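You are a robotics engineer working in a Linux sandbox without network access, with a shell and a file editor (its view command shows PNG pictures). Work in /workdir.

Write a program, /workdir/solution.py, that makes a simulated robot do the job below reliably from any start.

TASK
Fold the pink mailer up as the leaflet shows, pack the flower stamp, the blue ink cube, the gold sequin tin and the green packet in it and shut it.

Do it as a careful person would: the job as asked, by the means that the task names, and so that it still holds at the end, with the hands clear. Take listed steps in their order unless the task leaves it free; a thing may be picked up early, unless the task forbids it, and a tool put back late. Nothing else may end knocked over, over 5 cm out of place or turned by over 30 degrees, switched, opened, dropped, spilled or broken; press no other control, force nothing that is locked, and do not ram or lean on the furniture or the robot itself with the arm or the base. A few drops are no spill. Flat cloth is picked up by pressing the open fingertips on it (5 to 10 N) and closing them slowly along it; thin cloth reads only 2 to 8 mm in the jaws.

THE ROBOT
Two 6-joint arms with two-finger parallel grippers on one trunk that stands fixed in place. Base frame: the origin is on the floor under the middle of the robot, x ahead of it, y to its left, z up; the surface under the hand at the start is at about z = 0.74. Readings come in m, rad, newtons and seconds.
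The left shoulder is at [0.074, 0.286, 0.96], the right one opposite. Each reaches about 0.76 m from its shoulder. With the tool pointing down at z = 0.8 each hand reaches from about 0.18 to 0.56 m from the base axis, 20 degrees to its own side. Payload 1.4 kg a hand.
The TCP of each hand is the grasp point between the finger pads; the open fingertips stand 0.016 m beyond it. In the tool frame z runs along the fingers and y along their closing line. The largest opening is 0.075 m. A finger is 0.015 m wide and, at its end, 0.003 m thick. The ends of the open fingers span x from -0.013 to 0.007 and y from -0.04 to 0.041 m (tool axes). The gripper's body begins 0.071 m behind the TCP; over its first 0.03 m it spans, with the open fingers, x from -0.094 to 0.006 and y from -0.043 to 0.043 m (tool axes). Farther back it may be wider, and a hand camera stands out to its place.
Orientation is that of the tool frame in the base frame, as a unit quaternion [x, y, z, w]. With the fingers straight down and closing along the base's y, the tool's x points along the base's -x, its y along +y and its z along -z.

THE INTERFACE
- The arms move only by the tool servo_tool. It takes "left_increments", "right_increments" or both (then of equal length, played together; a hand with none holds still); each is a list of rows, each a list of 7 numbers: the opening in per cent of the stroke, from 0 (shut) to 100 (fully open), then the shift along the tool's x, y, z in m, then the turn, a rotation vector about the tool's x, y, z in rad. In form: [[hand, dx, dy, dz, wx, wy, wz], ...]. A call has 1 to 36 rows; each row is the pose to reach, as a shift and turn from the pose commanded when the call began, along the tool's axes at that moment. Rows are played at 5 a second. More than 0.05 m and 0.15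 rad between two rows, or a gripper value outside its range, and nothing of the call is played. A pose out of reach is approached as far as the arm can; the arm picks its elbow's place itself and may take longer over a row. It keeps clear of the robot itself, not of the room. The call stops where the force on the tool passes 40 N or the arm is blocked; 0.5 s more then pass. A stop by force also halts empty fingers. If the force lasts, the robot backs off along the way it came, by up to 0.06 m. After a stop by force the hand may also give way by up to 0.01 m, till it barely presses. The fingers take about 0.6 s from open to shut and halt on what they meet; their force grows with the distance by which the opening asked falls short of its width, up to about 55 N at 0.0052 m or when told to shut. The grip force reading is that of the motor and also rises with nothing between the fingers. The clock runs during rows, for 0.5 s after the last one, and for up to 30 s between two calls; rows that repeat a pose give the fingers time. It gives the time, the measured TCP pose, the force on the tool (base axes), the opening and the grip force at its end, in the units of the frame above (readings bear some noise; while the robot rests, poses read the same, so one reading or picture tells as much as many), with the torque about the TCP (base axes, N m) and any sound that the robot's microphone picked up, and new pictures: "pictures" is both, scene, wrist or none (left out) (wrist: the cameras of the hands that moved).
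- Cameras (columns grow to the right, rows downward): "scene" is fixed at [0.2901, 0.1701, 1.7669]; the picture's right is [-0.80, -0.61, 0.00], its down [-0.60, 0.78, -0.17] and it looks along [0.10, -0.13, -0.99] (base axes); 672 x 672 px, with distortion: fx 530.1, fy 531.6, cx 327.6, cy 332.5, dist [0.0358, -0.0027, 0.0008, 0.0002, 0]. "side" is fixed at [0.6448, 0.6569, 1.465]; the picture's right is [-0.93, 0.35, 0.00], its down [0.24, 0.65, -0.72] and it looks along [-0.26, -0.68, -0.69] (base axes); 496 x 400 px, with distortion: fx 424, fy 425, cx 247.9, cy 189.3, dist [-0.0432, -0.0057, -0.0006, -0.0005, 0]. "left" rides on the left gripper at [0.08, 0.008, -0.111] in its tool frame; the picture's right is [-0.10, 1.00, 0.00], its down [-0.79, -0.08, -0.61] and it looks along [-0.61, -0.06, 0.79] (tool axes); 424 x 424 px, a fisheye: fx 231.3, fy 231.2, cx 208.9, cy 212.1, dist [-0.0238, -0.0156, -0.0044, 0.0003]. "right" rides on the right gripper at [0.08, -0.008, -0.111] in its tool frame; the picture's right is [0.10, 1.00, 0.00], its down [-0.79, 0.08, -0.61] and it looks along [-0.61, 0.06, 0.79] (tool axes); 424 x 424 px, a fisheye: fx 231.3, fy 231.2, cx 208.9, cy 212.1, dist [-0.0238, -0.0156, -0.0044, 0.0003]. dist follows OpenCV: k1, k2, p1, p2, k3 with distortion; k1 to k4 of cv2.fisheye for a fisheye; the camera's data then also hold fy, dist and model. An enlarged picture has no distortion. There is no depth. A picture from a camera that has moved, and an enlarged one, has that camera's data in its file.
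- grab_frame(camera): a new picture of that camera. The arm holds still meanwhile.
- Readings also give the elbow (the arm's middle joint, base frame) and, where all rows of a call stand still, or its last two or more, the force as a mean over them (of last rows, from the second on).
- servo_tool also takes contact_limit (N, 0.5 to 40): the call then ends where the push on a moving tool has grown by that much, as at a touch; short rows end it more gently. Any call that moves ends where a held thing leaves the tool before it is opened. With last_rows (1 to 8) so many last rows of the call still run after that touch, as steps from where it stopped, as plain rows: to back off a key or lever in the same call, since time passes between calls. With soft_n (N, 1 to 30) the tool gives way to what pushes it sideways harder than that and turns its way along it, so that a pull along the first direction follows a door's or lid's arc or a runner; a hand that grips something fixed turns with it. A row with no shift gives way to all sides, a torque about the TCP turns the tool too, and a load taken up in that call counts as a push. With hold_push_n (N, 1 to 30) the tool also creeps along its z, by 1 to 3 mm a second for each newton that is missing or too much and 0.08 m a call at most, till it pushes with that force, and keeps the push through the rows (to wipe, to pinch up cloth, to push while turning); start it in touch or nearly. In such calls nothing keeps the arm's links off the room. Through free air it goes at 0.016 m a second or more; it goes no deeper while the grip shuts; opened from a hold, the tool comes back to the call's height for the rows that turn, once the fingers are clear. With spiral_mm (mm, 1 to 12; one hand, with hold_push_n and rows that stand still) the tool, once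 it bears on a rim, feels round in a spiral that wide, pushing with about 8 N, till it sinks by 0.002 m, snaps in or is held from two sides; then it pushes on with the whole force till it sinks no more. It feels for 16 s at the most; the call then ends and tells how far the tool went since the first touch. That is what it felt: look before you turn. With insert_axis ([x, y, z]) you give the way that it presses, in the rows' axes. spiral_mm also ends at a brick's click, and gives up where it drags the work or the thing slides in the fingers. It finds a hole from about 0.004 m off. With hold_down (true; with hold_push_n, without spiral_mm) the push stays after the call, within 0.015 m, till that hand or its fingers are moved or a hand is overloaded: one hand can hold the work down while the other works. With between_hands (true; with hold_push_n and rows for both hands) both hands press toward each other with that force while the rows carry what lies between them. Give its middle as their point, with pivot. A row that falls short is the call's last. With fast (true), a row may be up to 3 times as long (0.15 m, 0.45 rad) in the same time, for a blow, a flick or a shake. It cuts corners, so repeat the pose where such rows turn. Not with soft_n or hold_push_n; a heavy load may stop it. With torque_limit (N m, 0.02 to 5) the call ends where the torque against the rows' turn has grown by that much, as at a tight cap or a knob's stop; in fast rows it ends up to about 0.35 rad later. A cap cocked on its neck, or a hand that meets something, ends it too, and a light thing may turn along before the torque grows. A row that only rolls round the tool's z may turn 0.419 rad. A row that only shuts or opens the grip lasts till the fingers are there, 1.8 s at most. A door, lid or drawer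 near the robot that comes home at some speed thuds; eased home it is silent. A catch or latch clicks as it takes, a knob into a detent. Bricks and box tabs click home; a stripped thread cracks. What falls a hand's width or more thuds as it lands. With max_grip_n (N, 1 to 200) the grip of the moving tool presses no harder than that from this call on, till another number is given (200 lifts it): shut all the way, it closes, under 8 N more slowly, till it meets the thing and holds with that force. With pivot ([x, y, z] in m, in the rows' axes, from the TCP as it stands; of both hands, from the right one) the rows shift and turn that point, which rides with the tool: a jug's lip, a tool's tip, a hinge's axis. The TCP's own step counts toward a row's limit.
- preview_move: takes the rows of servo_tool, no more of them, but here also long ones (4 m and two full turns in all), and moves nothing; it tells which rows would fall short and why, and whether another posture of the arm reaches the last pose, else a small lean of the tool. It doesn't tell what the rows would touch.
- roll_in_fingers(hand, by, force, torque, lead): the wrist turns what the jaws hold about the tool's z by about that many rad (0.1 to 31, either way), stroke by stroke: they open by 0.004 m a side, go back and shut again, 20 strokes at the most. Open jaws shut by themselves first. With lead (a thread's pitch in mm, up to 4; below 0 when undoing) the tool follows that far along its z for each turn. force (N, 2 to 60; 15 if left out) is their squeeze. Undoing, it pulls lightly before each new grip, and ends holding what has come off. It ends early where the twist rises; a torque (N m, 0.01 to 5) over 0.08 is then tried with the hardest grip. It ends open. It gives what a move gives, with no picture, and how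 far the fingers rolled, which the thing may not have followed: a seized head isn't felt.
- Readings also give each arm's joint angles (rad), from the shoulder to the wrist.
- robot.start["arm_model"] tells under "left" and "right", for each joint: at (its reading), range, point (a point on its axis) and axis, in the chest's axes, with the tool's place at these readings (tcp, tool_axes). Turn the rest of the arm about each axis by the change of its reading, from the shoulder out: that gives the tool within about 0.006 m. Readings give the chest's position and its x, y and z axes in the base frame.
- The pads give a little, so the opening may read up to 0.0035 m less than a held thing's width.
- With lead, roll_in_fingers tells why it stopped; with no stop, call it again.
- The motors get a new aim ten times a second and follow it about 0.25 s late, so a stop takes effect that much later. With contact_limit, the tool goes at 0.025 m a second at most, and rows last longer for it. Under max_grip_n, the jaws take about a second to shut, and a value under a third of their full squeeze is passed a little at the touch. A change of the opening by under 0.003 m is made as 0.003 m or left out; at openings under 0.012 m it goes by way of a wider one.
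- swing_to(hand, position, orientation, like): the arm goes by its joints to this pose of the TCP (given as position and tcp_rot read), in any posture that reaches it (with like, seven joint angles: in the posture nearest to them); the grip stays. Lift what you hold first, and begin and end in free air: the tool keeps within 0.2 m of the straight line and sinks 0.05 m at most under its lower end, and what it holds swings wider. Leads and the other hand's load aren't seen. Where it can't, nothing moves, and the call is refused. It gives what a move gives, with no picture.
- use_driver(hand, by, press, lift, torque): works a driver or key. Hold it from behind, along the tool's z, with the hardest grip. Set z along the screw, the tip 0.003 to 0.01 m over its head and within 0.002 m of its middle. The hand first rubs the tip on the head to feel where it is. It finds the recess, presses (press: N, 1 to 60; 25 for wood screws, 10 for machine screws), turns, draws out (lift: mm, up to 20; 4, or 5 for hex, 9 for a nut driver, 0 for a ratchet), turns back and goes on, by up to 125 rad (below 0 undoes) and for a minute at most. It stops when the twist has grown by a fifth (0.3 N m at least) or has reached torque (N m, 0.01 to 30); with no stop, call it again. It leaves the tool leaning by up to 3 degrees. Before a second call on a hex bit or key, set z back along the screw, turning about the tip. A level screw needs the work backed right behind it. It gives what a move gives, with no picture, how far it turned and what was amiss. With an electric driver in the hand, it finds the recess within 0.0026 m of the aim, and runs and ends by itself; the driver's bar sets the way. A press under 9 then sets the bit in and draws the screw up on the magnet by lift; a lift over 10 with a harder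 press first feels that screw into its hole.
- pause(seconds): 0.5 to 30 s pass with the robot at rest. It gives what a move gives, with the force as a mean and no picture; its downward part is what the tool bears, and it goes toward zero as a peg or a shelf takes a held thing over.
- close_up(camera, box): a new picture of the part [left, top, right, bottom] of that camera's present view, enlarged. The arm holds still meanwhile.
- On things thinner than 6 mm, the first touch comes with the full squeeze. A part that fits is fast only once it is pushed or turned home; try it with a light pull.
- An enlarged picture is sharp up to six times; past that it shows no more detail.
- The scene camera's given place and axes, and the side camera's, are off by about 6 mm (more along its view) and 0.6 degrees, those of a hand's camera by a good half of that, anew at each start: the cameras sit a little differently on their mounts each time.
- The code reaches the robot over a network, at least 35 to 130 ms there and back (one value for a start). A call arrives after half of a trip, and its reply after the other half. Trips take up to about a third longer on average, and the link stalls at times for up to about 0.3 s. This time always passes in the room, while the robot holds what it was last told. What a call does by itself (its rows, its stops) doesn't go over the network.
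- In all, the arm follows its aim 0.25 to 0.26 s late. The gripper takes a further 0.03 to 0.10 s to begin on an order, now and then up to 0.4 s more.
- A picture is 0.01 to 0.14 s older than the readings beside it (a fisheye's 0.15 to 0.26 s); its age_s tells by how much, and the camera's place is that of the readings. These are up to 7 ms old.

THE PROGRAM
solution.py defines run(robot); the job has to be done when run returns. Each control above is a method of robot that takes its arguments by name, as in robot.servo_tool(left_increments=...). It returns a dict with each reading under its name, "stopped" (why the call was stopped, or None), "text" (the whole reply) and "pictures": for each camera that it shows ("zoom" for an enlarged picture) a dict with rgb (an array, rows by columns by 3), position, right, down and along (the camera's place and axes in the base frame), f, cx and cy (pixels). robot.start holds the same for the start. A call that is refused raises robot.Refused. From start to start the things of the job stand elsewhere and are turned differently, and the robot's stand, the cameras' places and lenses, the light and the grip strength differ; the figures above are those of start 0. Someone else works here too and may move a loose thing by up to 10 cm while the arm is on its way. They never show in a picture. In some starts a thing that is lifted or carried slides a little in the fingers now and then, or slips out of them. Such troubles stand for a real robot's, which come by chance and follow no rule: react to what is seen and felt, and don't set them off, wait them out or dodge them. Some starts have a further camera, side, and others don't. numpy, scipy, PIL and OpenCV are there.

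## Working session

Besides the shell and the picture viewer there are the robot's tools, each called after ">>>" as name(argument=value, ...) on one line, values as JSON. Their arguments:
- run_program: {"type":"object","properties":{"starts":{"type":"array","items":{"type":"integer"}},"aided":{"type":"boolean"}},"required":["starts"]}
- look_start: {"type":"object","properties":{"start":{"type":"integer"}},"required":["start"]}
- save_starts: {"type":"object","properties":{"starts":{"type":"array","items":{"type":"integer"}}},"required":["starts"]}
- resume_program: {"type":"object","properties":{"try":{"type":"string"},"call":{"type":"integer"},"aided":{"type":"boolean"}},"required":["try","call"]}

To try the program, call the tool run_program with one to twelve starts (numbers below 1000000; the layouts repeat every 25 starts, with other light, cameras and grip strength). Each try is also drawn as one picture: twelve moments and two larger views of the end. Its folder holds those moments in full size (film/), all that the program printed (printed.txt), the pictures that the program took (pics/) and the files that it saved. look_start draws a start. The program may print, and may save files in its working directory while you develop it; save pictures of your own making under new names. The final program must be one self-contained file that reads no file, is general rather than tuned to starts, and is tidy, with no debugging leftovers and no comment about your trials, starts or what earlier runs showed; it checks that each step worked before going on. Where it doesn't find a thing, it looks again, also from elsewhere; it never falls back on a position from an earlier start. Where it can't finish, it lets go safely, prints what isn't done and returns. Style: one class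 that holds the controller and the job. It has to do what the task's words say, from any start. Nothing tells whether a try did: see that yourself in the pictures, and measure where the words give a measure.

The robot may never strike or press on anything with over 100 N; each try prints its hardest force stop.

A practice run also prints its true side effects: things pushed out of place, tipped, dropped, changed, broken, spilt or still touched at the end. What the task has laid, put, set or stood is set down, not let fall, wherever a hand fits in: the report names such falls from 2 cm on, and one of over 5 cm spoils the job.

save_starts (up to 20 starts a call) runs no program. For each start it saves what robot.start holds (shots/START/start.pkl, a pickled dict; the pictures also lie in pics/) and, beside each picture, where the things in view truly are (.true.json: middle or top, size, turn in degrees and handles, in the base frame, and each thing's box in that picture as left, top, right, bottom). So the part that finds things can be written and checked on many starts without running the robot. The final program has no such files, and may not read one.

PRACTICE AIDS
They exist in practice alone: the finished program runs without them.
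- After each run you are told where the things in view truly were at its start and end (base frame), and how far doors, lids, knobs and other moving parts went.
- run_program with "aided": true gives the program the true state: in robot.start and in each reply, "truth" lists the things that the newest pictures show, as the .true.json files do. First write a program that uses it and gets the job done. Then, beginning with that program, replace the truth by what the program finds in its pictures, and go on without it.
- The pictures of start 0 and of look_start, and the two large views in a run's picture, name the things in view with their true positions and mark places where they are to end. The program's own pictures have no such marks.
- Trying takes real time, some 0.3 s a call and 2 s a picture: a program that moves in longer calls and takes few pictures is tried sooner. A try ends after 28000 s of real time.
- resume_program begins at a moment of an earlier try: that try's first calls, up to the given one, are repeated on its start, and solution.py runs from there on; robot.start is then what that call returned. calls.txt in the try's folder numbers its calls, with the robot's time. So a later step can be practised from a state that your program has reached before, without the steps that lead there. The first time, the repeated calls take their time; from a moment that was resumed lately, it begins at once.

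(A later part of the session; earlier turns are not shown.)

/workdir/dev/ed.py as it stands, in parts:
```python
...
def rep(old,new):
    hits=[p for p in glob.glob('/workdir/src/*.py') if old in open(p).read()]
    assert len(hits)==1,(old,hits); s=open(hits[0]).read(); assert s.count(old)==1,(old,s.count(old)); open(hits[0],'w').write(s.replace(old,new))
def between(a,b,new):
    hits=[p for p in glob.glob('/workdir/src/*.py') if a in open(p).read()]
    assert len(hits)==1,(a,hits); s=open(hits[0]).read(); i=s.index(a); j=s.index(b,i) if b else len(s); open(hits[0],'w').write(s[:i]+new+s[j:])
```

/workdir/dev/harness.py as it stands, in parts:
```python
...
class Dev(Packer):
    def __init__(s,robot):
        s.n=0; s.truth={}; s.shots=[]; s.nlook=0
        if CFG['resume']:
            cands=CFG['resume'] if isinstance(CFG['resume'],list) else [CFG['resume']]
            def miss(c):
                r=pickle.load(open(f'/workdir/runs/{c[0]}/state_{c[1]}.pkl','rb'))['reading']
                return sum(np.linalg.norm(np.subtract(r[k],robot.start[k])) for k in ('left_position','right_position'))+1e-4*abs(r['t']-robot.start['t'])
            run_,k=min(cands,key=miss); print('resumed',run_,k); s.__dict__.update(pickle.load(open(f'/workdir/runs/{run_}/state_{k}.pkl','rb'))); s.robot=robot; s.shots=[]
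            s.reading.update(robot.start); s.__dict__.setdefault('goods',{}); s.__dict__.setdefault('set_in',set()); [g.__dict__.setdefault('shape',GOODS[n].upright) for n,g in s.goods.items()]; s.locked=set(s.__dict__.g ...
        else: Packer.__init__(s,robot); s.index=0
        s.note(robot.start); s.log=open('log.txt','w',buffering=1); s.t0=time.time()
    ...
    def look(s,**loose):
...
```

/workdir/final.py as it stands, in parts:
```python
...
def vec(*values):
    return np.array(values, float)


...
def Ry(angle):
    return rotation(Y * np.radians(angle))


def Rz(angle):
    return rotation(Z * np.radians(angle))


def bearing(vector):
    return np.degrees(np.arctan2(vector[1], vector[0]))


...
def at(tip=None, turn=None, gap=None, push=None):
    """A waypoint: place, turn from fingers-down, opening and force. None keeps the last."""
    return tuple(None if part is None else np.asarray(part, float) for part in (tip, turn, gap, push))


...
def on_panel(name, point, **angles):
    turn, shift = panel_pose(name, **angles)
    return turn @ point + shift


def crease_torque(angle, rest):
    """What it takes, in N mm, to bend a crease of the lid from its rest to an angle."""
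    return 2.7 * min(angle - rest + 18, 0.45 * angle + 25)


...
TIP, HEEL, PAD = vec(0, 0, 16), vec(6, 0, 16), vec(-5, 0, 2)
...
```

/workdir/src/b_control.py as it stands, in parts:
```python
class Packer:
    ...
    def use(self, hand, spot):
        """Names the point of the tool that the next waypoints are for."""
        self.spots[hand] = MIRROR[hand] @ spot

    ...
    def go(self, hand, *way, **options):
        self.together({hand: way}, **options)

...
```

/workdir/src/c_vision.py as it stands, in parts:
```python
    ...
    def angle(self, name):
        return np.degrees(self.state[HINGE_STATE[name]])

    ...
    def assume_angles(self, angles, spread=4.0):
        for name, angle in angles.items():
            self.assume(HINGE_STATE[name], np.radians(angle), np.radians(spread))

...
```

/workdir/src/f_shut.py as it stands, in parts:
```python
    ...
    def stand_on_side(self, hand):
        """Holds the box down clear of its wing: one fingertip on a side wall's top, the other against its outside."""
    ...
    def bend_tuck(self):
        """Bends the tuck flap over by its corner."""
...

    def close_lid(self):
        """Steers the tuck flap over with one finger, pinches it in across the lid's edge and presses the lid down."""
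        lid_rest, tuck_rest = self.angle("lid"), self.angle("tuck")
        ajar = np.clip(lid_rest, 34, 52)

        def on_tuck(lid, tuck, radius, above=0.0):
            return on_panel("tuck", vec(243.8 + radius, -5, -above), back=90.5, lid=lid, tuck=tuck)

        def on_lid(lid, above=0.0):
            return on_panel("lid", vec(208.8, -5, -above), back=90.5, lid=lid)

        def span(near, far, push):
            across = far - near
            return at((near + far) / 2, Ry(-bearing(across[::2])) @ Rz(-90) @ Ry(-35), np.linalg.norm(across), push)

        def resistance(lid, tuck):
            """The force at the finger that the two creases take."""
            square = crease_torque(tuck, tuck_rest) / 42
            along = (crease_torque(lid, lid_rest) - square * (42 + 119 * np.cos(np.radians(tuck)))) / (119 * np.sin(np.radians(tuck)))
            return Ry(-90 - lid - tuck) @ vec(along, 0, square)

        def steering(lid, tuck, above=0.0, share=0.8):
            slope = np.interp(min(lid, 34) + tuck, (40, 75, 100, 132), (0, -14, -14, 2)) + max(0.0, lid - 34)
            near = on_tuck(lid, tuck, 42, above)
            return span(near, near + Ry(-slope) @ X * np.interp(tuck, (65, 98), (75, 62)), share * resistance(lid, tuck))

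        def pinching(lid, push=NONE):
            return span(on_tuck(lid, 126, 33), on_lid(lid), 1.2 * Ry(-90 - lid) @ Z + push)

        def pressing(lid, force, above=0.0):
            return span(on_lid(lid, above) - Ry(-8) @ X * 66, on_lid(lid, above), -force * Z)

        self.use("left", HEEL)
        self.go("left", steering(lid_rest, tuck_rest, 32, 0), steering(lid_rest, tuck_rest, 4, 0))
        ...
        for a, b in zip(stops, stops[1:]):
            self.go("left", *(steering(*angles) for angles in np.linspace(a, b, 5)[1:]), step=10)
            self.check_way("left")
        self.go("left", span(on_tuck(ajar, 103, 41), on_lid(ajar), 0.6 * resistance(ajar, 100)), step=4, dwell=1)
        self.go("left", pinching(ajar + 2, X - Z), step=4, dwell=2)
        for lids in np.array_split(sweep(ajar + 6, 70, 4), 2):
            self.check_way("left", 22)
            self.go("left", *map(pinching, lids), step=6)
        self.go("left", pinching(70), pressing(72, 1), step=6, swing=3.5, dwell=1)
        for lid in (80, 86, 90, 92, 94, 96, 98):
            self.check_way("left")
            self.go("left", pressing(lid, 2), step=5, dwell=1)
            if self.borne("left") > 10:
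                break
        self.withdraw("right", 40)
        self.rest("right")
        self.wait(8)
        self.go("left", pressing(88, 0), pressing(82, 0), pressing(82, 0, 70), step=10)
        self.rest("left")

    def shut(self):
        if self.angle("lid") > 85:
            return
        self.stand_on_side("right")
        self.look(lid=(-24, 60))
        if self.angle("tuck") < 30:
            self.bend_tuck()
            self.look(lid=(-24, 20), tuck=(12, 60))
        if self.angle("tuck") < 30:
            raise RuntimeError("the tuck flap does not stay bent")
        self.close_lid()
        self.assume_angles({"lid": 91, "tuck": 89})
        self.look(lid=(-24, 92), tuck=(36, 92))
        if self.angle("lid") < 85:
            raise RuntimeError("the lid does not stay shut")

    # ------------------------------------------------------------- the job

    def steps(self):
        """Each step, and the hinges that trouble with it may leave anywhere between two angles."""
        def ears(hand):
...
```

```bash
cd /workdir; cat src/a_goods.py src/e_pack.py
```

```text
# --------------------------------------------------------------- the goods

# Colours are log(red / green), log(blue / green) and half the log of the lightness.
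BLUE, LETTERS, GREEN, GOLD = (-0.24, 0.48, -0.13), (-0.1, 0.25, 0.05), (-0.3, -0.65, -0.18), (0.25, -0.65, -0.08)
WOOD, FLOWER, LABEL = (0.19, -0.33, 0.12), (0.28, -0.36, -0.5), (0.09, -0.17, 0.16)
SUPPORTS = {9.0: (0.19, -0.33, -0.03), 0.0: (-0.03, -0.14, -0.15), 3.0: (0.39, -0.03, -0.08)}
SHADE = (0.06, -0.08, -0.35)


def oblong(length, width):
    return vec((1, 1, 0), (-1, 1, 0), (-1, -1, 0), (1, -1, 0)) * (length / 2, width / 2, 0)


def disc(width):
    return np.array([Rz(angle) @ X * width / 2 for angle in range(0, 360, 15)])


def posed(height, *marks):
    """One way a good can lie: its height, and the shapes and colours of its body and print from above."""
    body = marks[0][0]
    return SimpleNamespace(height=height, marks=marks, size=np.ptp(body, axis=0)[:2], round=len(body) > 4,
                           least_share=0.62 if len(marks) > 1 else 0.75)


def good(row, column, *marks, height=17.0):
    """A thing to pack: its slot in the box, its looks when upright, and when it has fallen on an edge or its face."""
    upright, colour = posed(height, *marks), marks[0][1]
    on_edge = [posed(tall, (oblong(long, height), colour)) for long, tall in set(itertools.permutations(upright.size))]
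    return SimpleNamespace(row=row, column=column, pitch=40 if row > 0 else 15,
                           upright=upright, fallen=on_edge + [posed(height, marks[0])])


GOODS = {
    "flower stamp": good(1, 1, (oblong(50, 36), WOOD), (disc(21), FLOWER), (disc(6), WOOD)),
    "blue ink cube": good(1, -1, (oblong(36, 36), BLUE), (disc(22), LETTERS)),
    "gold sequin tin": good(-1, 1, (disc(46), GOLD), (disc(35), LABEL)),
    "green packet": good(-1, -1, (oblong(54, 36), GREEN), (oblong(46, 28), LABEL)),
}


def tints(colour):
    red, green, blue = np.log(colour + 8).transpose(2, 0, 1)
    return np.dstack([red - green, blue - green, (red + green + blue) / 6])


def likeness(shape, yaw, support, foot, pitch):
    """How a good looks on the level of its top, where its foot appears shifted."""
    half = int((np.hypot(*shape.size) / 2 + 1) / pitch)
    image = np.full((6 * half + 3, 6 * half + 3, 3), SUPPORTS[support], np.float32)
    marks = [(outline @ Rz(yaw).T, colour) for outline, colour in shape.marks]
    body, colour = marks[0]
    for outline, colour in [(np.vstack([body, body + foot]), np.add(colour, SHADE))] + marks:
        pixels = outline[:, 1::-1] * 3 / pitch + 3 * half + 1
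        fill(image, cv2.convexHull(pixels.astype(np.float32))[:, 0], tuple(colour))
    return cv2.GaussianBlur(cv2.resize(image, None, fx=1 / 3, fy=1 / 3, interpolation=cv2.INTER_AREA), (0, 0), 2.4 / pitch)


def match_good(view, shape, support, middle, reach, pitch, yaws):
    """The place around middle where a good fits a view best, with the share of its looks that is seen there."""
    xs, ys = (middle[i] + np.arange(-reach - 36, reach + 37, pitch) for i in range(2))
    above = cv2.GaussianBlur(from_above(view, view["tints"], xs, ys, TABLE + support + shape.height), (0, 0), 1.2 / pitch)
    foot = (view["place"] - middle) * (1, 1, 0) * shape.height / (view["place"][2] - TABLE - support)
    models = [likeness(shape, yaw, support, foot, pitch) for yaw in yaws]
    half = len(models[0]) // 2
    mean, square = (cv2.blur(image, models[0].shape[:2])[half:-half, half:-half] for image in (above, above ** 2))
    off_colour = ((mean - models[0].mean((0, 1)))[..., :2] ** 2).sum(2)
    spread = np.sqrt((square - mean ** 2).sum(2) + 0.3 * off_colour + 0.003)
    scores = np.array([cv2.matchTemplate(above, model, cv2.TM_CCOEFF) / np.sqrt(model.var((0, 1)).sum())
                       for model in models]) / spread / (2 * half + 1) ** 2
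    k, i, j = np.unravel_index(scores.argmax(), scores.shape)
    return SimpleNamespace(share=scores[k, i, j], shape=shape, yaw=yaws[k],
                           place=vec(xs[i + half], ys[j + half], TABLE + support))


def support_at(view, place):
    """The height of what lies round a place, told by its colour."""
    ring = sample(view["tints"], project(view, place + disc(80))[None], 0.0)[0]
    return min(SUPPORTS, key=lambda support: np.median(np.linalg.norm((ring - SUPPORTS[support])[:, :2], axis=1)))


def locate(view, shape, middles, reach=100):
    """The best fit of a good within reach of any of some places."""
    rough = [match_good(view, shape, support, middle, reach, 3.0, range(0, 180, 20))
             for middle in middles for support in SUPPORTS]
    rough.sort(key=lambda one: -one.share)
    return max((match_good(view, shape, support_at(view, one.place), one.place, 18, 1.0, range(0, 180, 5))
                for one in rough[:3]), key=lambda one: one.share)


def hand_clearance(tip, turn, gap, points):
    """How far some points stay from the blocks that make up fingers, gripper and camera."""
    blocks = [((-20, 6), gap / 2 + 6, (0, 29)), ((-60, 6), gap / 2 + 12, (29, 42)), ((-92, 6), gap / 2 + 16, (42, 87)),
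              ((-94, 35), 43, (87, 235)), ((0, 107), 25, (118, 140))]
    local = (points - tip) @ turn * (1, 1, -1)
    return min(np.maximum(vec(xs[0], -y, zs[0]) - local, local - vec(xs[1], y, zs[1])).max(1).min()
               for xs, y, zs in blocks)


WHOLE_TABLE = [vec(x, y, TABLE) for x in (240, 430, 620) for y in range(-500, 600, 190)]
ASIDE = {"left": at((300, 400, 980), DOWN, FULL_GAP), "right": at((280, -330, 980), DOWN, FULL_GAP)}
AHEAD = {"left": at((460, 400, 940), Ry(-15) @ DOWN, FULL_GAP), "right": at((470, -350, 940), Ry(-15) @ DOWN, FULL_GAP)}
ABOVE = {"right": at((360, 40, 890), Rz(8) @ DOWN, FULL_GAP)}

    # -------------------------------------------------------------- packing

    def goods_view(self, camera):
        picture = self.picture(camera)
        return dict(self.view(picture), tints=tints(picture["colour"]))

    def see(self, name, view, shapes, middles):
        """Notes where a good lies, if a view shows it in one of some shapes near one of some places."""
        sight = np.inf if view["camera"] == "scene" else 330
        middles = [middle for middle in middles if np.linalg.norm((middle - view["place"])[:2]) < sight]
        if not middles:
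            return False
        found = max((locate(view, shape, middles) for shape in shapes), key=lambda one: one.share)
        expected = name in self.goods and np.linalg.norm(found.place - self.goods[name].place) < 15
        if found.share < (0.5 if expected else found.shape.least_share):
            return False
        self.goods[name] = found
        return True

    def see_again(self, name, view):
        return name in self.goods and self.see(name, view, [self.goods[name].shape], [self.goods[name].place])

    def find(self, *names):
        """Looks for goods; for those that stay hidden also from elsewhere, and then as they may have fallen."""
        views = []
        for poses in ({}, ASIDE, AHEAD, ABOVE):
            self.rest(*HANDS)
            if poses:
                self.travel({hand: [pose] for hand, pose in poses.items()}, step=45, swing=8, dwell=1)
            for camera in ("scene", "right", "left"):
                views.append(self.goods_view(camera))
                names = [name for name in names if not (self.see_again(name, views[-1])
                                                        or self.see(name, views[-1], [GOODS[name].upright], WHOLE_TABLE))]
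                if not names:
                    return
        for name in names:
            if not (any(self.see(name, view, GOODS[name].fallen, WHOLE_TABLE) for view in views) or name in self.set_in):
                raise RuntimeError(f"the {name} cannot be seen")

    def is_inside(self, name):
        x, y, _ = self.local("left", self.goods[name].place)
        return abs(x) < 56 and abs(y) < 86

    def is_seated(self, name):
        """Whether a good lies in the box clear of where the tuck flap and the wings come down."""
        seen = self.goods[name]
        x, y, _ = self.local("left", seen.place + seen.shape.marks[0][0] @ Rz(seen.yaw).T).T
        return self.is_inside(name) and x.min() > -54 and abs(y).max() < 83

    def box_points(self):
        return np.vstack([PANELS[name].rim @ turn.T + shift for name, (turn, shift) in self.panel_poses(self.state).items()])

    def choose_grip(self, name, box_points, hands=HANDS):
        """The best way to take a good: within reach, clear of box and other goods, and leaning as its slot asks."""
        seen, grips = self.goods[name], []
        others = [other.place + other.shape.height * Z + disc(max(other.shape.size))
                  for other in self.goods.values() if other is not seen]
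        points = np.vstack([box_points - height * Z for height in (0, 45, 90)] + others)
        points = points[(np.linalg.norm((points - seen.place)[:, :2], axis=1) < 260) & (points[:, 2] > TABLE + 5)]
        for hand, yaw in itertools.product(hands, seen.yaw + np.arange(0, 360, 10)):
            off_course = abs(wrapped(yaw - bearing(seen.place - self.chains[hand].points[0])))
            askew = 0 if seen.shape.round else abs((yaw - seen.yaw + 45) % 90 - 45)
            if askew > 20 or off_course > 75 or (MIRROR[hand] @ seen.place)[1] < -130:
                continue
            gap = min(FULL_GAP, max(seen.shape.size) + 20 + askew / 2)
            for pitch in sweep(0, 48, 4):
                height = 2.5 + 6 * np.sin(np.radians(pitch))
                tip, turn = seen.place + height * Z, Rz(yaw) @ Ry(-pitch) @ DOWN
                room = hand_clearance(tip, turn, gap, points) if len(points) else np.inf
                cramped = max(0, 8 - room) + max(0, 232 - (tip - 190 * turn[:, 2])[0])
                cost = 0.7 * abs(pitch - GOODS[name].pitch) + 1.5 * askew + 0.25 * off_course + 4 * cramped
                grips.append(SimpleNamespace(hand=hand, tip=tip, turn=turn, gap=gap, pitch=pitch,
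                                             height=height, room=room, cost=cost))
        for hand in hands:
            self.use(hand, TIP)
        return next((grip for grip in sorted(grips, key=lambda grip: grip.cost)
                     if self.reaches(grip.hand, grip.tip, grip.turn, 3)), None)

    def go_round(self, hand, goal, **options):
        """Takes a hand to a waypoint in the base frame; once the lid stands, by a lane that passes its wing."""
        def in_lane(point):
            x, y, z = self.local(hand, point)
            return self.in_base(hand, at((min(x, 180), max(y, 250), z)))[0]

        lane = [at(in_lane(self.aim(hand)[0])), at(in_lane(goal[0]), *goal[1:])] if self.locked else []
        self.travel({hand: lane + [goal]}, **options)

    def leave_goods(self, hand):
        self.rise(hand, 100)
        self.go_round(hand, self.in_base(hand, at((-10, 250, 130))))

    def approach(self, name):
        """Brings open fingers down round a good. Where it is not seen or felt to be, it is sought anew."""
        for number in range(6):
            grip, expected = self.choose_grip(name, self.box_points()), self.goods[name].place
            if grip is None:
                raise RuntimeError(f"the {name} is out of reach")
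            self.rest(*HANDS)
            self.go_round(grip.hand, at(grip.tip + (60 + grip.pitch) * Z, grip.turn, grip.gap), swing=8, dwell=2)
            view = self.goods_view(grip.hand)
            seen = self.see_again(name, view)
            # The hand's slanted view tells little along its line of sight.
            sight, shift = expected - view["place"], self.goods[name].place - expected
            shift -= sight * (shift @ sight) / (sight @ sight)
            in_place = np.linalg.norm(shift) < 15
            if in_place and (seen or number > 1):
                grip.tip = grip.tip + shift * (1, 1, 0)
                self.travel({grip.hand: [at(grip.tip + 30 * Z), at(grip.tip + 12 * Z), at(grip.tip + 4 * Z), at(grip.tip)]},
                            step=15, dwell=1)
                if self.borne(grip.hand) < 8 + 2 * number:
                    return grip
            self.leave_goods(grip.hand)
            if in_place:
                self.find(name)
        raise RuntimeError(f"the {name} is not where it is expected")

    def holds(self, grip):
        return max(12, grip.width - 8) < self.gap(grip.hand) < grip.width + 4

    def check_hold(self, grip):
        if not self.holds(grip):
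            raise RuntimeError(f"the {grip.hand} hand does not hold the good")

    def set_down(self, grip, tip):
        """Lowers a held good till it bears, lets go of it and lifts the hand."""
        hand = grip.hand
        for height in (12, 5, 0, -3):
            self.travel({hand: [at(tip + height * Z)]}, step=8, dwell=1)
            if self.borne(hand) > 12:
                break
        self.check_hold(grip)
        self.travel({hand: [at(gap=min(FULL_GAP, grip.width + 9))]}, dwell=3, grip=200)
        self.rise(hand, 100)

    def carry(self, name, deliver):
        """Picks a good up and has it delivered; after trouble it is set down where it was taken."""
        grip = self.approach(name)
        hand = grip.hand
        self.travel({hand: [at(gap=0)]}, dwell=5, grip=15)
        grip.width = self.gap(hand)
        grip.length = max(self.goods[name].shape.size, key=lambda side: abs(side - grip.width))
        try:
            self.check_hold(grip)
            self.travel({hand: [at(grip.tip + (85 if self.is_inside(name) and self.locked else 30) * Z)]}, step=15)
            self.check_hold(grip)
            deliver(name, grip)
        except RuntimeError:
            if self.holds(grip):
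                self.rise(hand, 100)
                self.go_round(hand, at(grip.tip + 90 * Z, grip.turn))
                self.set_down(grip, grip.tip)
            self.leave_goods(hand)
            raise

    def park(self, name, grip):
        """Sets a held good down on a free spot on its hand's side."""
        wanted, options = {"left": ((340, 540), (sweep(320, 440, 20), sweep(520, 600, 20))),
                           "right": ((460, -280), (sweep(360, 560, 20), sweep(-400, -200, 20)))}[grip.hand]
        others = [other.place[:2] for its, other in self.goods.items() if its != name]
        free = [(x, y) for x, y in itertools.product(*options) if np.linalg.norm(vec(x, y) - others, axis=1).min() > 90]
        x, y = min(free, key=lambda spot: np.linalg.norm(np.subtract(spot, wanted))
                   + 12 * max(0.0, 15 - self.clearance((*spot, 0), disc(100))))
        tip = vec(x, y, TABLE + grip.height)
        turn = Rz(bearing(tip - self.chains[grip.hand].points[0])) @ Ry(-min(grip.pitch, 40)) @ DOWN
        self.travel({grip.hand: [at(vec(440, (grip.tip[1] + y) / 2, tip[2] + 45)), at(tip + 30 * Z, turn)]})
        self.check_hold(grip)
        self.set_down(grip, tip)
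        self.goods[name].place = vec(x, y, TABLE)

    def fetch_far_goods(self):
        """Moves goods aside that the raised lid would later shield from the hands."""
        origin, axes = table_pose(*self.places["pack"])
        poses = {name: panel_pose(name, back=90, lid=-25) for name in ("lid", "tuck", "left_wing", "right_wing")}
        lid = np.vstack([(PANELS[name].rim @ turn.T + shift) @ axes.T + origin for name, (turn, shift) in poses.items()])
        self.find(*GOODS)
        for name in sorted(GOODS, key=lambda name: self.goods[name].place[0]):
            side = "left" if self.goods[name].place[1] > origin[1] + 100 else "right"
            grip = self.choose_grip(name, lid, [side])
            if grip is None or grip.room < 0:
                self.carry(name, self.park)
                self.find(name)

    def put_in(self, name, grip):
        """Takes a held good over the side wall and sets it down in its slot."""
        hand, good = grip.hand, GOODS[name]
        height = max(45, self.aim(hand)[0][2] - TABLE)
        self.go_round(hand, self.in_base(hand, at((-25, 220, height), Ry(-good.pitch))), dwell=1)
        self.check_hold(grip)
        self.look()
        slot = MIRROR[hand] @ vec(3 + good.row * (51 - grip.length / 2), 34 * good.column, 3 + grip.height)
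        over = slot + vec(-10 * good.row, 0, 88)
        turn = self.posture(hand, (slot, over), (Rz(-yaw) @ Ry(-good.pitch - more) for more in (0, 5, 10) for yaw in (0, 8, 16)))
        self.go(hand, at((-25, 170, over[2]), turn), at(over * (0, 1, 1) - 25 * X), at(over))
        self.check_hold(grip)
        self.go(hand, at(over - 62 * Z), step=15)
        self.set_down(grip, self.in_base(hand, at(slot))[0])
        self.goods[name].place = self.in_base(hand, at(slot - grip.height * Z))[0]
        self.set_in.add(name)
        self.go(hand, at((-25, 100, 115)))

    def pack(self, name):
        """Puts a good in the box, and sets it right if it has come to lie in the lid's way or in another's slot."""
        self.bring_near()
        self.find(name)
        if not self.is_seated(name):
            self.carry(name, self.put_in)
        elif name not in self.set_in:
            self.set_in.add(name)
            grip = self.choose_grip(name, self.box_points())
            if grip is not None and grip.room > 0:
                self.carry(name, self.put_in)
        self.find(name)
        if not self.is_seated(name):
            raise RuntimeError(f"the {name} does not lie well in the box")
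```

```bash
cd /workdir; cat dev/ed.py; cat build.sh; cat > /tmp/e1.py <<'EOF'
exec(open('/workdir/dev/ed.py').read())
rep('''def crease_torque(angle, rest):''','''def on_lid(lid, above=0.0):
    return on_panel("lid", vec(208.8, -5, -above), back=90.5, lid=lid)


def on_tuck(lid, tuck, radius, above=0.0):
    return on_panel("tuck", vec(243.8 + radius, -5, -above), back=90.5, lid=lid, tuck=tuck)


def span(near, far, push):
    """The waypoint with a fingertip at each of two points of the lid."""
    across = far - near
    return at((near + far) / 2, Ry(-bearing(across[::2])) @ Rz(-90) @ Ry(-35), np.linalg.norm(across), push)


def pressing(lid, force, above=0.0):
    return span(on_lid(lid, above) - Ry(-8) @ X * 66, on_lid(lid, above), -force * Z)


def crease_torque(angle, rest):''')
between('''    def close_lid(self):''','''        def resistance(lid, tuck):''','''    def tuck_in(self):
        """Steers the tuck flap over with one finger and pinches it in across the lid's edge."""
        lid_rest, tuck_rest = self.angle("lid"), self.angle("tuck")
        ajar = np.clip(lid_rest, 34, 52)

''')
rep('''        def pressing(lid, force, above=0.0):
            return span(on_lid(lid, above) - Ry(-8) @ X * 66, on_lid(lid, above), -force * Z)

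''','')
rep('''step=6, swing=3.5, dwell=1)
        for lid in (80''','''step=6, swing=3.5, dwell=1)

    def press_lid(self):
        """Presses the lid down and keeps it there while its crease settles."""
        for lid in (80''')
between('''    def shut(self):''','''    # ------------------------------------------------------------- the job''','''    def shut(self):
        if self.angle("lid") < 70:
            self.stand_on_side("right")
            self.look(lid=(-24, 60))
            if self.angle("tuck") < 30:
                self.bend_tuck()
                self.look(lid=(-24, 20), tuck=(12, 60))
            if self.angle("tuck") < 30:
                raise RuntimeError("the tuck flap does not stay bent")
            self.tuck_in()
        else:
            self.use("left", HEEL)
            self.go("left", pressing(70, 0, 50), pressing(70, 0))
        self.press_lid()
        self.assume_angles({"lid": 91, "tuck": 89})
        self.look(lid=(-24, 92), tuck=(36, 92))
        if self.angle("lid") < 86.5:
            raise RuntimeError("the lid does not stay shut")

''')
EOF
python3 /tmp/e1.py; sed -i "s/s.__dict__.setdefault('goods',{});/s.__dict__.setdefault('goods',{}); s.__dict__.setdefault('swaying',False);/" dev/harness.py; sed -n 50,135p src/f_shut.py
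```

```text
import glob
def rep(old,new):
    hits=[p for p in glob.glob('/workdir/src/*.py') if old in open(p).read()]
    assert len(hits)==1,(old,hits); s=open(hits[0]).read(); assert s.count(old)==1,(old,s.count(old)); open(hits[0],'w').write(s.replace(old,new))
def between(a,b,new):
    hits=[p for p in glob.glob('/workdir/src/*.py') if a in open(p).read()]
    assert len(hits)==1,(a,hits); s=open(hits[0]).read(); i=s.index(a); j=s.index(b,i) if b else len(s); open(hits[0],'w').write(s[:i]+new+s[j:])
#!/bin/bash
# build.sh            -> final program
# build.sh dev CFG    -> with harness
cd /workdir; cat src/a_base.py src/a_goods.py src/b_control.py src/c_vision.py src/d_fold.py src/e_pack.py src/f_shut.py > final.py
cp final.py solution.py
if [ "$1" = dev ]; then cat dev/harness.py >> solution.py; echo "CFG.update($2)" >> solution.py; fi
python3 -m py_compile solution.py
        self.look(lid=(-24, 16), **{f"{hand}_wing": (0, 104)})
        if self.angle(f"{hand}_wing") < 60:
            raise RuntimeError(f"the {hand} wing is not in")
        self.locked.add(f"{hand}_wing")

    def bend_tuck(self):
        """Bends the tuck flap over by its corner."""
        def grip(tuck, gap=None, away=0.0, lid=None):
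            lid = np.interp(tuck, (0, 60), (0, -10)) if lid is None else lid
            turn = Ry(-lid - tuck) @ Rz(-90) @ Ry(-52)
            return at(on_panel("tuck", vec(275.8, 52, 1.5), back=90.5, lid=lid, tuck=tuck) + away * turn[:, 2], turn, gap)

        tuck, lid = self.angle("tuck"), self.angle("lid")
        self.use("left", TIP)
        self.go("left", grip(tuck, 50, 90, lid), grip(tuck, 50, 0, lid))
        self.pinch("left", [at(gap=20)], 40, 0.8, 6)
        self.go("left", *map(grip, sweep(tuck, 96, 10)), dwell=1)
        self.go("left", *map(grip, sweep(86, 44, 11)))
        self.go("left", grip(44, 20), dwell=2, grip=200)
        self.go("left", grip(44, 20, 70))
        self.assume_angles({"lid": -6, "tuck": 44})

    def tuck_in(self):
        """Steers the tuck flap over with one finger and pinches it in across the lid's edge."""
        lid_rest, tuck_rest = self.angle("lid"), self.angle("tuck")
        ajar = np.clip(lid_rest, 34, 52)

        def resistance(lid, tuck):
            """The force at the finger that the two creases take."""
            square = crease_torque(tuck, tuck_rest) / 42
            along = (crease_torque(lid, lid_rest) - square * (42 + 119 * np.cos(np.radians(tuck)))) / (119 * np.sin(np.radians(tuck)))
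            return Ry(-90 - lid - tuck) @ vec(along, 0, square)

        def steering(lid, tuck, above=0.0, share=0.8):
            slope = np.interp(min(lid, 34) + tuck, (40, 75, 100, 132), (0, -14, -14, 2)) + max(0.0, lid - 34)
            near = on_tuck(lid, tuck, 42, above)
            return span(near, near + Ry(-slope) @ X * np.interp(tuck, (65, 98), (75, 62)), share * resistance(lid, tuck))

        def pinching(lid, push=NONE):
            return span(on_tuck(lid, 126, 33), on_lid(lid), 1.2 * Ry(-90 - lid) @ Z + push)

        self.use("left", HEEL)
        self.go("left", steering(lid_rest, tuck_rest, 32, 0), steering(lid_rest, tuck_rest, 4, 0))
        stops = [(lid_rest, tuck_rest), (max(lid_rest, 20), tuck_rest + 5), (ajar - 1, max(tuck_rest + 10, 64)), (ajar + 1, 82), (ajar, 98)]
        for a, b in zip(stops, stops[1:]):
            self.go("left", *(steering(*angles) for angles in np.linspace(a, b, 5)[1:]), step=10)
            self.check_way("left")
        self.go("left", span(on_tuck(ajar, 103, 41), on_lid(ajar), 0.6 * resistance(ajar, 100)), step=4, dwell=1)
        self.go("left", pinching(ajar + 2, X - Z), step=4, dwell=2)
        for lids in np.array_split(sweep(ajar + 6, 70, 4), 2):
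            self.check_way("left", 22)
            self.go("left", *map(pinching, lids), step=6)
        self.go("left", pinching(70), pressing(72, 1), step=6, swing=3.5, dwell=1)

    def press_lid(self):
        """Presses the lid down and keeps it there while its crease settles."""
        for lid in (80, 86, 90, 92, 94, 96, 98):
            self.check_way("left")
            self.go("left", pressing(lid, 2), step=5, dwell=1)
            if self.borne("left") > 10:
                break
        self.withdraw("right", 40)
        self.rest("right")
        self.wait(8)
        self.go("left", pressing(88, 0), pressing(82, 0), pressing(82, 0, 70), step=10)
        self.rest("left")

    def shut(self):
        if self.angle("lid") < 70:
            self.stand_on_side("right")
            self.look(lid=(-24, 60))
            if self.angle("tuck") < 30:
                self.bend_tuck()
                self.look(lid=(-24, 20), tuck=(12, 60))
            if self.angle("tuck") < 30:
                raise RuntimeError("the tuck flap does not stay bent")
            self.tuck_in()
        else:
            self.use("left", HEEL)
            self.go("left", pressing(70, 0, 50), pressing(70, 0))
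        self.press_lid()
        self.assume_angles({"lid": 91, "tuck": 89})
        self.look(lid=(-24, 92), tuck=(36, 92))
        if self.angle("lid") < 86.5:
            raise RuntimeError("the lid does not stay shut")
```

```bash
cd /workdir; ./build.sh dev "resume=('113_start1004',7),stop=9,retry=False,trace=[7,8],loud=True"; grep "^==" runs/113_start1004/log.txt; cat dev/tt.sh
```

```text
== 0 finding the blank @0 t=0.0 real=0
== 1 fetching far goods @22 t=19.1 real=39
== 2 laying the blank out @29 t=35.4 real=77
== 3 the back wall @40 t=52.3 real=110
== 4 the front wall @104 t=155.4 real=337
== 5 the left ears @124 t=190.8 real=392
== 6 the right ears @146 t=241.7 real=511
== 7 the right wall @167 t=291.0 real=622
#!/bin/bash
# tt.sh RUN pattern : trace lines matching
grep -v "^  File\|^     all" /workdir/runs/$1/log.txt | sed 's/ q=.*//; s/ t=[0-9.]*//; s/ rot=[0-9.]*//; s/[LR][FB]E=[0-9]* //g; s/lid=[-0-9]* //; s/LW=[0-9]* //' | awk '/^#/{printf "%s", $0; next} /true/{print; next} /heard|Error/{print}' | sed 's/  */ /g; s/ true//' | grep "$2" | cut -c1-200
```

>>> resume_program(try="113_start1004", call=167, aided=true)

```text
start 1004: the program ran to its end; ended at 426 s after 91 calls; force stops 0; side effects: none; picture: runs/116_start1004/film.png
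truly, at the start (base frame, m): pink mailer middle [0.418, 0.217, 0.741], turned -103.0 degrees; flower stamp middle [0.312, -0.145, 0.757], turned -92.0 degrees; pink mailer inside top [0.421, 0.216, 0.743], turned -103.0 degrees; blue ink cube middle [0.385, -0.155, 0.757], turned -106.0 degrees; gold sequin tin middle [0.458, -0.165, 0.757], turned -98.0 degrees; green packet middle [0.53, -0.175, 0.757], turned -94.0 degrees; swap goods board middle [0.421, -0.16, 0.744], turned -98.0 degrees; pink mailer right front ear middle [0.301, 0.117, 0.741], turned to -0.0 degrees (shut 90.0, open 0.0); pink mailer right inner wall middle [0.374, 0.023, 0.741], turned to 0.0 degrees (shut 90.0, open 0.0); pink mailer right wall top middle [0.382, 0.056, 0.741], turned to 0.0 degrees (shut 90.0, open 0.0); pink mailer right outer wall middle [0.389, 0.09, 0.741], turned to 0.0 degrees (shut 90.0, open 0.0); pink mailer front wall middle [0.327, 0.237, 0.741], turned to 0.0 degrees (shut 90.0, open 0.0); pink mailer right back ear middle [0.48, 0.078, 0.741], turned to 0.0 degrees (shut 90.0, open 0.0); pink mailer back wall middle [0.509, 0.197, 0.741], turned to -0.0 degrees (shut 90.0, open 0.0); pink mailer left front ear middle [0.355, 0.356, 0.741], turned to -0.0 degrees (shut 90.0, open 0.0); pink mailer right lid wing middle [0.575, 0.069, 0.741], turned to 0.0 degrees (shut 90.0, open 0.0)
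truly, at the end (base frame, m): pink mailer middle [0.415, 0.19, 0.741], turned -83.0 degrees; flower stamp middle [0.312, -0.145, 0.757], turned -92.0 degrees; pink mailer inside top [0.419, 0.19, 0.743], turned -83.0 degrees; blue ink cube middle [0.385, -0.155, 0.757], turned -106.0 degrees; gold sequin tin middle [0.458, -0.165, 0.757], turned -98.0 degrees; green packet middle [0.53, -0.175, 0.757], turned -94.0 degrees; pink mailer left lid wing middle [0.478, 0.309, 0.864], turned to 4.9 degrees (shut 90.0, open 0.0); pink mailer left wall top middle [0.403, 0.284, 0.804], turned to 92.0 degrees (shut 90.0, open 0.0); pink mailer right lid wing middle [0.508, 0.09, 0.863], turned to 0.3 degrees (shut 90.0, open 0.0); pink mailer right wall top middle [0.428, 0.095, 0.805], turned to 89.3 degrees (shut 90.0, open 0.0); pink mailer left outer wall middle [0.403, 0.288, 0.773], turned to 89.6 degrees (shut 90.0, open 0.0); pink mailer left inner wall middle [0.404, 0.281, 0.773], turned to 87.4 degrees (shut 90.0, open 0.0); pink mailer left front ear middle [0.37, 0.28, 0.772], turned to 89.5 degrees (shut 90.0, open 0.0); pink mailer left back ear middle [0.438, 0.289, 0.772], turned to 89.5 degrees (shut 90.0, open 0.0); pink mailer right outer wall middle [0.428, 0.092, 0.773], turned to 89.6 degrees (shut 90.0, open 0.0); pink mailer right front ear middle [0.394, 0.091, 0.772], turned to 89.5 degrees (shut 90.0, open 0.0)
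truly, parts that move: pink mailer right front ear turns from 90 (shut) to 0 (open) degrees: -0 at the start, -0 to 90 on the way, 89.5 at the end; pink mailer right inner wall turns from 90 (shut) to 0 (open) degrees: 0 at the start, 0 to 110.2 on the way, 90 at the end; pink mailer right wall top turns from 90 (shut) to 0 (open) degrees: 0 at the start, 0 to 98.2 on the way, 89.3 at the end; pink mailer right outer wall turns from 90 (shut) to 0 (open) degrees: 0 at the start, -3.2 to 90.4 on the way, 89.6 at the end; pink mailer front wall turns from 90 (shut) to 0 (open) degrees: 0 at the start, 0 to 90.7 on the way, 90 at the end; pink mailer right back ear turns from 90 (shut) to 0 (open) degrees: 0 at the start, 0 to 90 on the way, 89.5 at the end; pink mailer back wall turns from 90 (shut) to 0 (open) degrees: -0 at the start, -0 to 92.2 on the way, 89.1 at the end; pink mailer left front ear turns from 90 (shut) to 0 (open) degrees: -0 at the start, -0 to 92.1 on the way, 89.5 at the end
resumed 113_start1004 7
== 7 the right wall @167 t=291.2 real=0
  look12 #174 share=0.86 box=[413.7 192.2   7.6] d=[-4.3 -0.8 -0.4] tilt=0.0 back=71/71 LFE=101/92 LBE=97/89
  look13 #217 share=0.83 box=[411.5 188.    7.3] d=[-3.5 -0.   0.3] tilt=0.0 
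== 8 the left wall @217 t=363.7 real=182
  look14 #224 share=0.80 box=[412.1 186.1   7.4] d=[-2.9 -0.9  0.4] tilt=0.0 back=90/88
  look15 #258 share=0.84 box=[412.1 190.2   7. ] d=[-2.9  0.2  0. ] tilt=0.0 
== 9 bringing the box near @258 t=426.1 real=320
```

```bash
cd /workdir; dev/tt.sh 116_start1004 "squeeze\|draw_down\|press_top\|heard"
```

```text
#185 squeeze_side r tip=[ -1.8 -87.4 26.2] err=[6.2 8.4 4.2] F=[0.7 1.7 2.2] gap=29.4 front=90 back=89 RO=89 RT=98 RI=57 [418. 193. 8. 0.]
#186 squeeze_side r tip=[ -8.7 -96.8 37.3] err=[-0.7 -3. -2.7] F=[-0.1 -0.3 -5.1] gap=8.5 front=91 back=87 RO=90 RT=70 RI=110 [415. 186. 7. 2.]
#187 draw_down r tip=[ -8. -97.7 36.6] err=[ 0. -3.9 -0.7] F=[ 0.7 -0.4 -0.8] gap=9.0 front=91 back=87 RO=90 RT=70 RI=110 [415. 186. 7. 2.]
#188 draw_down r tip=[ -8.2 -97.9 34.5] err=[-0.2 -4.1 0.2] F=[-0.2 -1.2 0.6] gap=9.0 front=91 back=87 RO=90 RT=71 RI=110 [415. 186. 7. 1.]
#189 draw_down r tip=[ -8.5 -96.7 33. ] err=[-0.5 -2.9 1.6] F=[ 0.7 0.7 -0.2] gap=9.0 front=91 back=87 RO=90 RT=71 RI=109 [415. 187. 7. 1.]
#190 draw_down r tip=[ -8.5 -96. 30.4] err=[-0.5 -2.2 2.1] F=[-0.4 -1.6 1.1] gap=9.0 front=91 back=87 RO=90 RT=71 RI=109 [415. 188. 7. 1.]
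#191 draw_down r tip=[ -8.4 -96. 29.4] err=[-0.4 -2.2 4.1] F=[-1.3 -1.4 2.3] gap=9.0 front=90 back=87 RO=90 RT=71 RI=109 [415. 188. 7. 0.]
#192 draw_down r tip=[ -8.3 -96.1 28.5] err=[-0.3 -2.3 6.2] F=[-2.5 -3.1 7.5] gap=9.0 front=90 back=87 RO=90 RT=71 RI=109 [415. 188. 7. 0.]
#193 draw_down r tip=[ -8.3 -96.1 27.9] err=[-0.3 -2.3 8.5] F=[-3.2 -2.6 10. ] gap=9.0 front=90 back=87 RO=90 RT=71 RI=109 [415. 188. 7. 0.]
#194 draw_down r tip=[ -8. -96.4 27.9] err=[-0. -2.6 11.6] F=[-2.5 -2.5 12.3] gap=9.0 front=90 back=87 RO=90 RT=72 RI=108 [415. 188. 7. 0.]
#195 draw_down r tip=[ -8.2 -96.8 26.1] err=[-0.2 -3. 12.8] F=[-3.3 -2.9 16.1] gap=9.1 front=90 back=87 RO=90 RT=76 RI=104 [415. 188. 7. 0.]
#196 draw_down r tip=[ -7.2 -97.4 27.8] err=[ 0.8 -3.6 1.6] F=[-3. -2.7 3.8] gap=9.1 front=90 back=87 RO=90 RT=76 RI=104 [415. 188. 7. 0.]
#197 draw_down r tip=[ -7.5 -96.7 21.1] err=[0.5 0.7 1.1] F=[-1.7 -0.4 1.2] gap=30.1 front=90 back=87 RO=90 RT=76 RI=103 [415. 188. 7. 0.]
#198 draw_down r tip=[ -9.7 -97.4 98.6] err=[-1.7 -0.1 -1.4] F=[-0.6 0.2 -0.4] gap=30.1 front=90 RO=90 RT=76 RI=103 [415. 188. 7. 0.]
#199 press_top r tip=[ -4.8 -95.7 75.8] err=[-0.8 -1.3 -0.2] F=[ 1.9 2.5 -0.4] gap=0.0 front=90 RO=90 RT=76 RI=103 [415. 188. 7. 0.]
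#200 press_top r tip=[ -4.6 -95.2 69.9] err=[-0.5 -0.8 1.9] F=[ 0.1 0.5 -0.3] gap=0.0 front=90 RO=90 RT=76 RI=103 [415. 188. 7. 0.]
 heard 201 click, click
#201 press_top r tip=[ -4.2 -95.8 68.3] err=[-0.2 -1.4 3.3] F=[-1.3 -0.2 4.6] gap=0.0 front=90 RO=90 RT=80 RI=99 [415. 188. 7. 0.]
#202 press_top r tip=[ -3.7 -96.5 67.5] err=[ 0.3 -2.1 5.5] F=[-1.9 -0. 5.6] gap=0.0 front=90 RO=90 RT=80 RI=99 [415. 188. 7. 0.]
#203 press_top r tip=[ -4.1 -96. 67.2] err=[-0.1 -1.6 8.2] F=[-2.1 -0.3 7.4] gap=0.0 front=90 RO=90 RT=80 RI=99 [415. 188. 7. 0.]
#204 press_top r tip=[ -3.8 -96.8 65.7] err=[ 0.3 -2.4 9.7] F=[-3.7 0.5 11.2] gap=0.0 front=90 RO=90 RT=81 RI=98 [415. 188. 7. 0.]
#205 press_top r tip=[ -3.1 -97.6 64.7] err=[ 0.9 -3.2 11.7] F=[-4. 3.1 14.5] gap=0.0 front=90 RO=90 RT=87 RI=93 [415. 188. 7. 0.]
#206 press_top r tip=[ -3.3 -96.9 64.3] err=[ 0.7 -2.5 14.3] F=[-5.8 1.7 15.1] gap=0.0 front=90 RO=90 RT=89 RI=92 [415. 188. 7. 0.]
#207 press_top r tip=[ -3.6 -96.9 63.5] err=[ 0.4 -2.5 16.5] F=[-7. 2.5 17.7] gap=0.0 front=90 RO=90 RT=90 RI=91 [415. 188. 7. 0.]
#208 press_top r tip=[ -3.5 -97.5 62.5] err=[ 0.5 -3.1 18.5] F=[-7.5 1.3 18.6] gap=0.0 front=90 RO=90 RT=91 RI=90 [415. 188. 7. 0.]
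#209 press_top r tip=[ -5. -95.3 98.2] err=[-1. -0.9 -1.8] F=[ 0.1 0.2 -0.5] gap=0.0 front=90 RO=90 RT=89 RI=90 [415. 188. 7. 0.]
#231 squeeze_side l tip=[-4.3 87.9 24.9] err=[ 3.8 -7.9 2.8] F=[ 0.1 -1.4 2.6] gap=29.8 LO=89 LT=98 LI=60 RO=90 RT=90 RI=91 [418. 185. 7. 0.]
#232 squeeze_side l tip=[-8. 97.1 38. ] err=[ 0. 3.3 -2. ] F=[ 1. -1. -4.8] gap=8.8 LO=90 LT=70 LI=110 RO=90 RT=90 RI=90 [414. 192. 8. 3.]
#233 draw_down l tip=[-8. 97.1 38. ] err=[ 0. 3.3 -0. ] F=[ 0.8 -1.5 -3. ] gap=9.1 LO=90 LT=70 LI=110 RO=90 RT=90 RI=90 [414. 192. 8. 3.]
#234 draw_down l tip=[-8.6 97.6 35.3] err=[-0.5 3.8 0.2] F=[ 0.1 -0.2 -0.8] gap=9.0 LO=90 LT=70 LI=110 RO=90 RT=90 RI=90 [414. 192. 8. 2.]
#235 draw_down l tip=[-8.2 97.5 32.5] err=[-0.2 3.7 0.5] F=[1. 0.2 0.2] gap=9.0 LO=90 LT=71 LI=109 RO=90 RT=90 RI=90 [414. 192. 8. 2.]
#236 draw_down l tip=[-7.7 97.4 30.1] err=[0.3 3.6 1. ] F=[0.8 1.3 1.4] gap=9.0 LO=90 LT=72 LI=108 RO=90 RT=90 RI=90 [415. 191. 8. 1.]
#237 draw_down l tip=[-6.9 96.9 28.1] err=[1.1 3. 2.1] F=[-0.2 0.6 2. ] gap=9.0 LO=90 LT=72 LI=108 RO=90 RT=90 RI=90 [415. 191. 8. 0.]
#238 draw_down l tip=[-6.9 96.8 25.8] err=[1.1 3. 2.8] F=[-3.7 2.2 10.4] gap=9.0 LO=90 LT=72 LI=108 RO=90 RT=90 RI=90 [415. 191. 7. 0.]
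 heard 239 click, click
#239 draw_down l tip=[-6.2 96.5 24.4] err=[1.8 2.7 4.4] F=[-5.1 1.9 18.5] gap=9.1 LO=90 LT=80 LI=101 RO=90 RT=90 RI=90 [416. 191. 7. 0.]
#240 draw_down l tip=[-5.7 95.7 25.6] err=[2.4 1.9 1.2] F=[-1.3 0.7 4.4] gap=9.1 LO=90 LT=80 LI=101 RO=90 RT=90 RI=90 [416. 191. 7. 0.]
#241 draw_down l tip=[-7.8 95.9 20.9] err=[0.2 0.2 0.9] F=[0.3 0.9 0.6] gap=30.1 LO=90 LT=80 LI=100 RO=90 RT=90 RI=90 [416. 191. 7. 0.]
#242 draw_down l tip=[-9.5 95.3 98.9] err=[-1.4 -0.4 -1.1] F=[ 2. -1. 0.1] gap=30.1 LO=90 LT=80 LI=100 RO=90 RT=90 RI=90 [416. 191. 7. 0.]
#243 press_top l tip=[-4.3 91.7 78.3] err=[-0.3 -0.9 2.3] F=[0.4 0.1 0.1] gap=0.0 LO=90 LT=80 LI=100 RO=90 RT=90 RI=90 [416. 191. 7. 0.]
#244 press_top l tip=[-4.4 92.2 69.6] err=[-0.4 -0.5 1.6] F=[0.2 0.1 0.9] gap=0.0 LO=90 LT=80 LI=100 RO=90 RT=90 RI=90 [416. 191. 7. 0.]
#245 press_top l tip=[-4.9 92.4 67.2] err=[-0.9 -0.3 2.2] F=[0.9 0.8 1.7] gap=0.0 LO=90 LT=80 LI=100 RO=90 RT=90 RI=90 [416. 191. 7. 0.]
#246 press_top l tip=[-4.6 93.2 66.2] err=[-0.6 0.5 4.2] F=[-0.4 -0.6 9. ] gap=0.0 LO=90 LT=80 LI=100 RO=90 RT=90 RI=90 [416. 191. 7. 0.]
#247 press_top l tip=[-4.7 93.9 64.6] err=[-0.7 1.2 5.6] F=[-2.6 -3. 14.6] gap=0.0 LO=90 LT=87 LI=93 RO=90 RT=90 RI=90 [416. 191. 7. 0.]
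#248 press_top l tip=[-4.9 94. 63.3] err=[-0.9 1.3 7.3] F=[-2.2 -3.3 19.7] gap=0.0 LO=90 LT=91 LI=88 RO=90 RT=90 RI=90 [416. 191. 7. 0.]
#249 press_top l tip=[-5.5 94.4 62.2] err=[-1.5 1.7 9.2] F=[-3.8 -4.1 27. ] gap=0.0 LO=90 LT=92 LI=88 RO=90 RT=90 RI=90 [416. 191. 7. 0.]
#250 press_top l tip=[-4.7 93.8 97.2] err=[-0.7 1.1 -2.8] F=[ 0.2 0.2 -0.9] gap=0.0 LO=90 LT=92 LI=87 RO=90 RT=90 RI=90 [416. 191. 7. 0.]
```

```bash
cd /workdir; ./build.sh dev "resume=('113_start1005',14),index=13,retry=True,loud=True"; grep "^==" runs/113_start1005/log.txt | tail -5
```

```text
== 12 packing the gold sequin tin @361 t=578.5 real=1162
== 13 packing the green packet @389 t=615.7 real=1218
== 14 the right wing @417 t=650.4 real=1276
== 15 the left wing @441 t=697.1 real=1367
== 16 shutting the lid @455 t=725.1 real=1419
```

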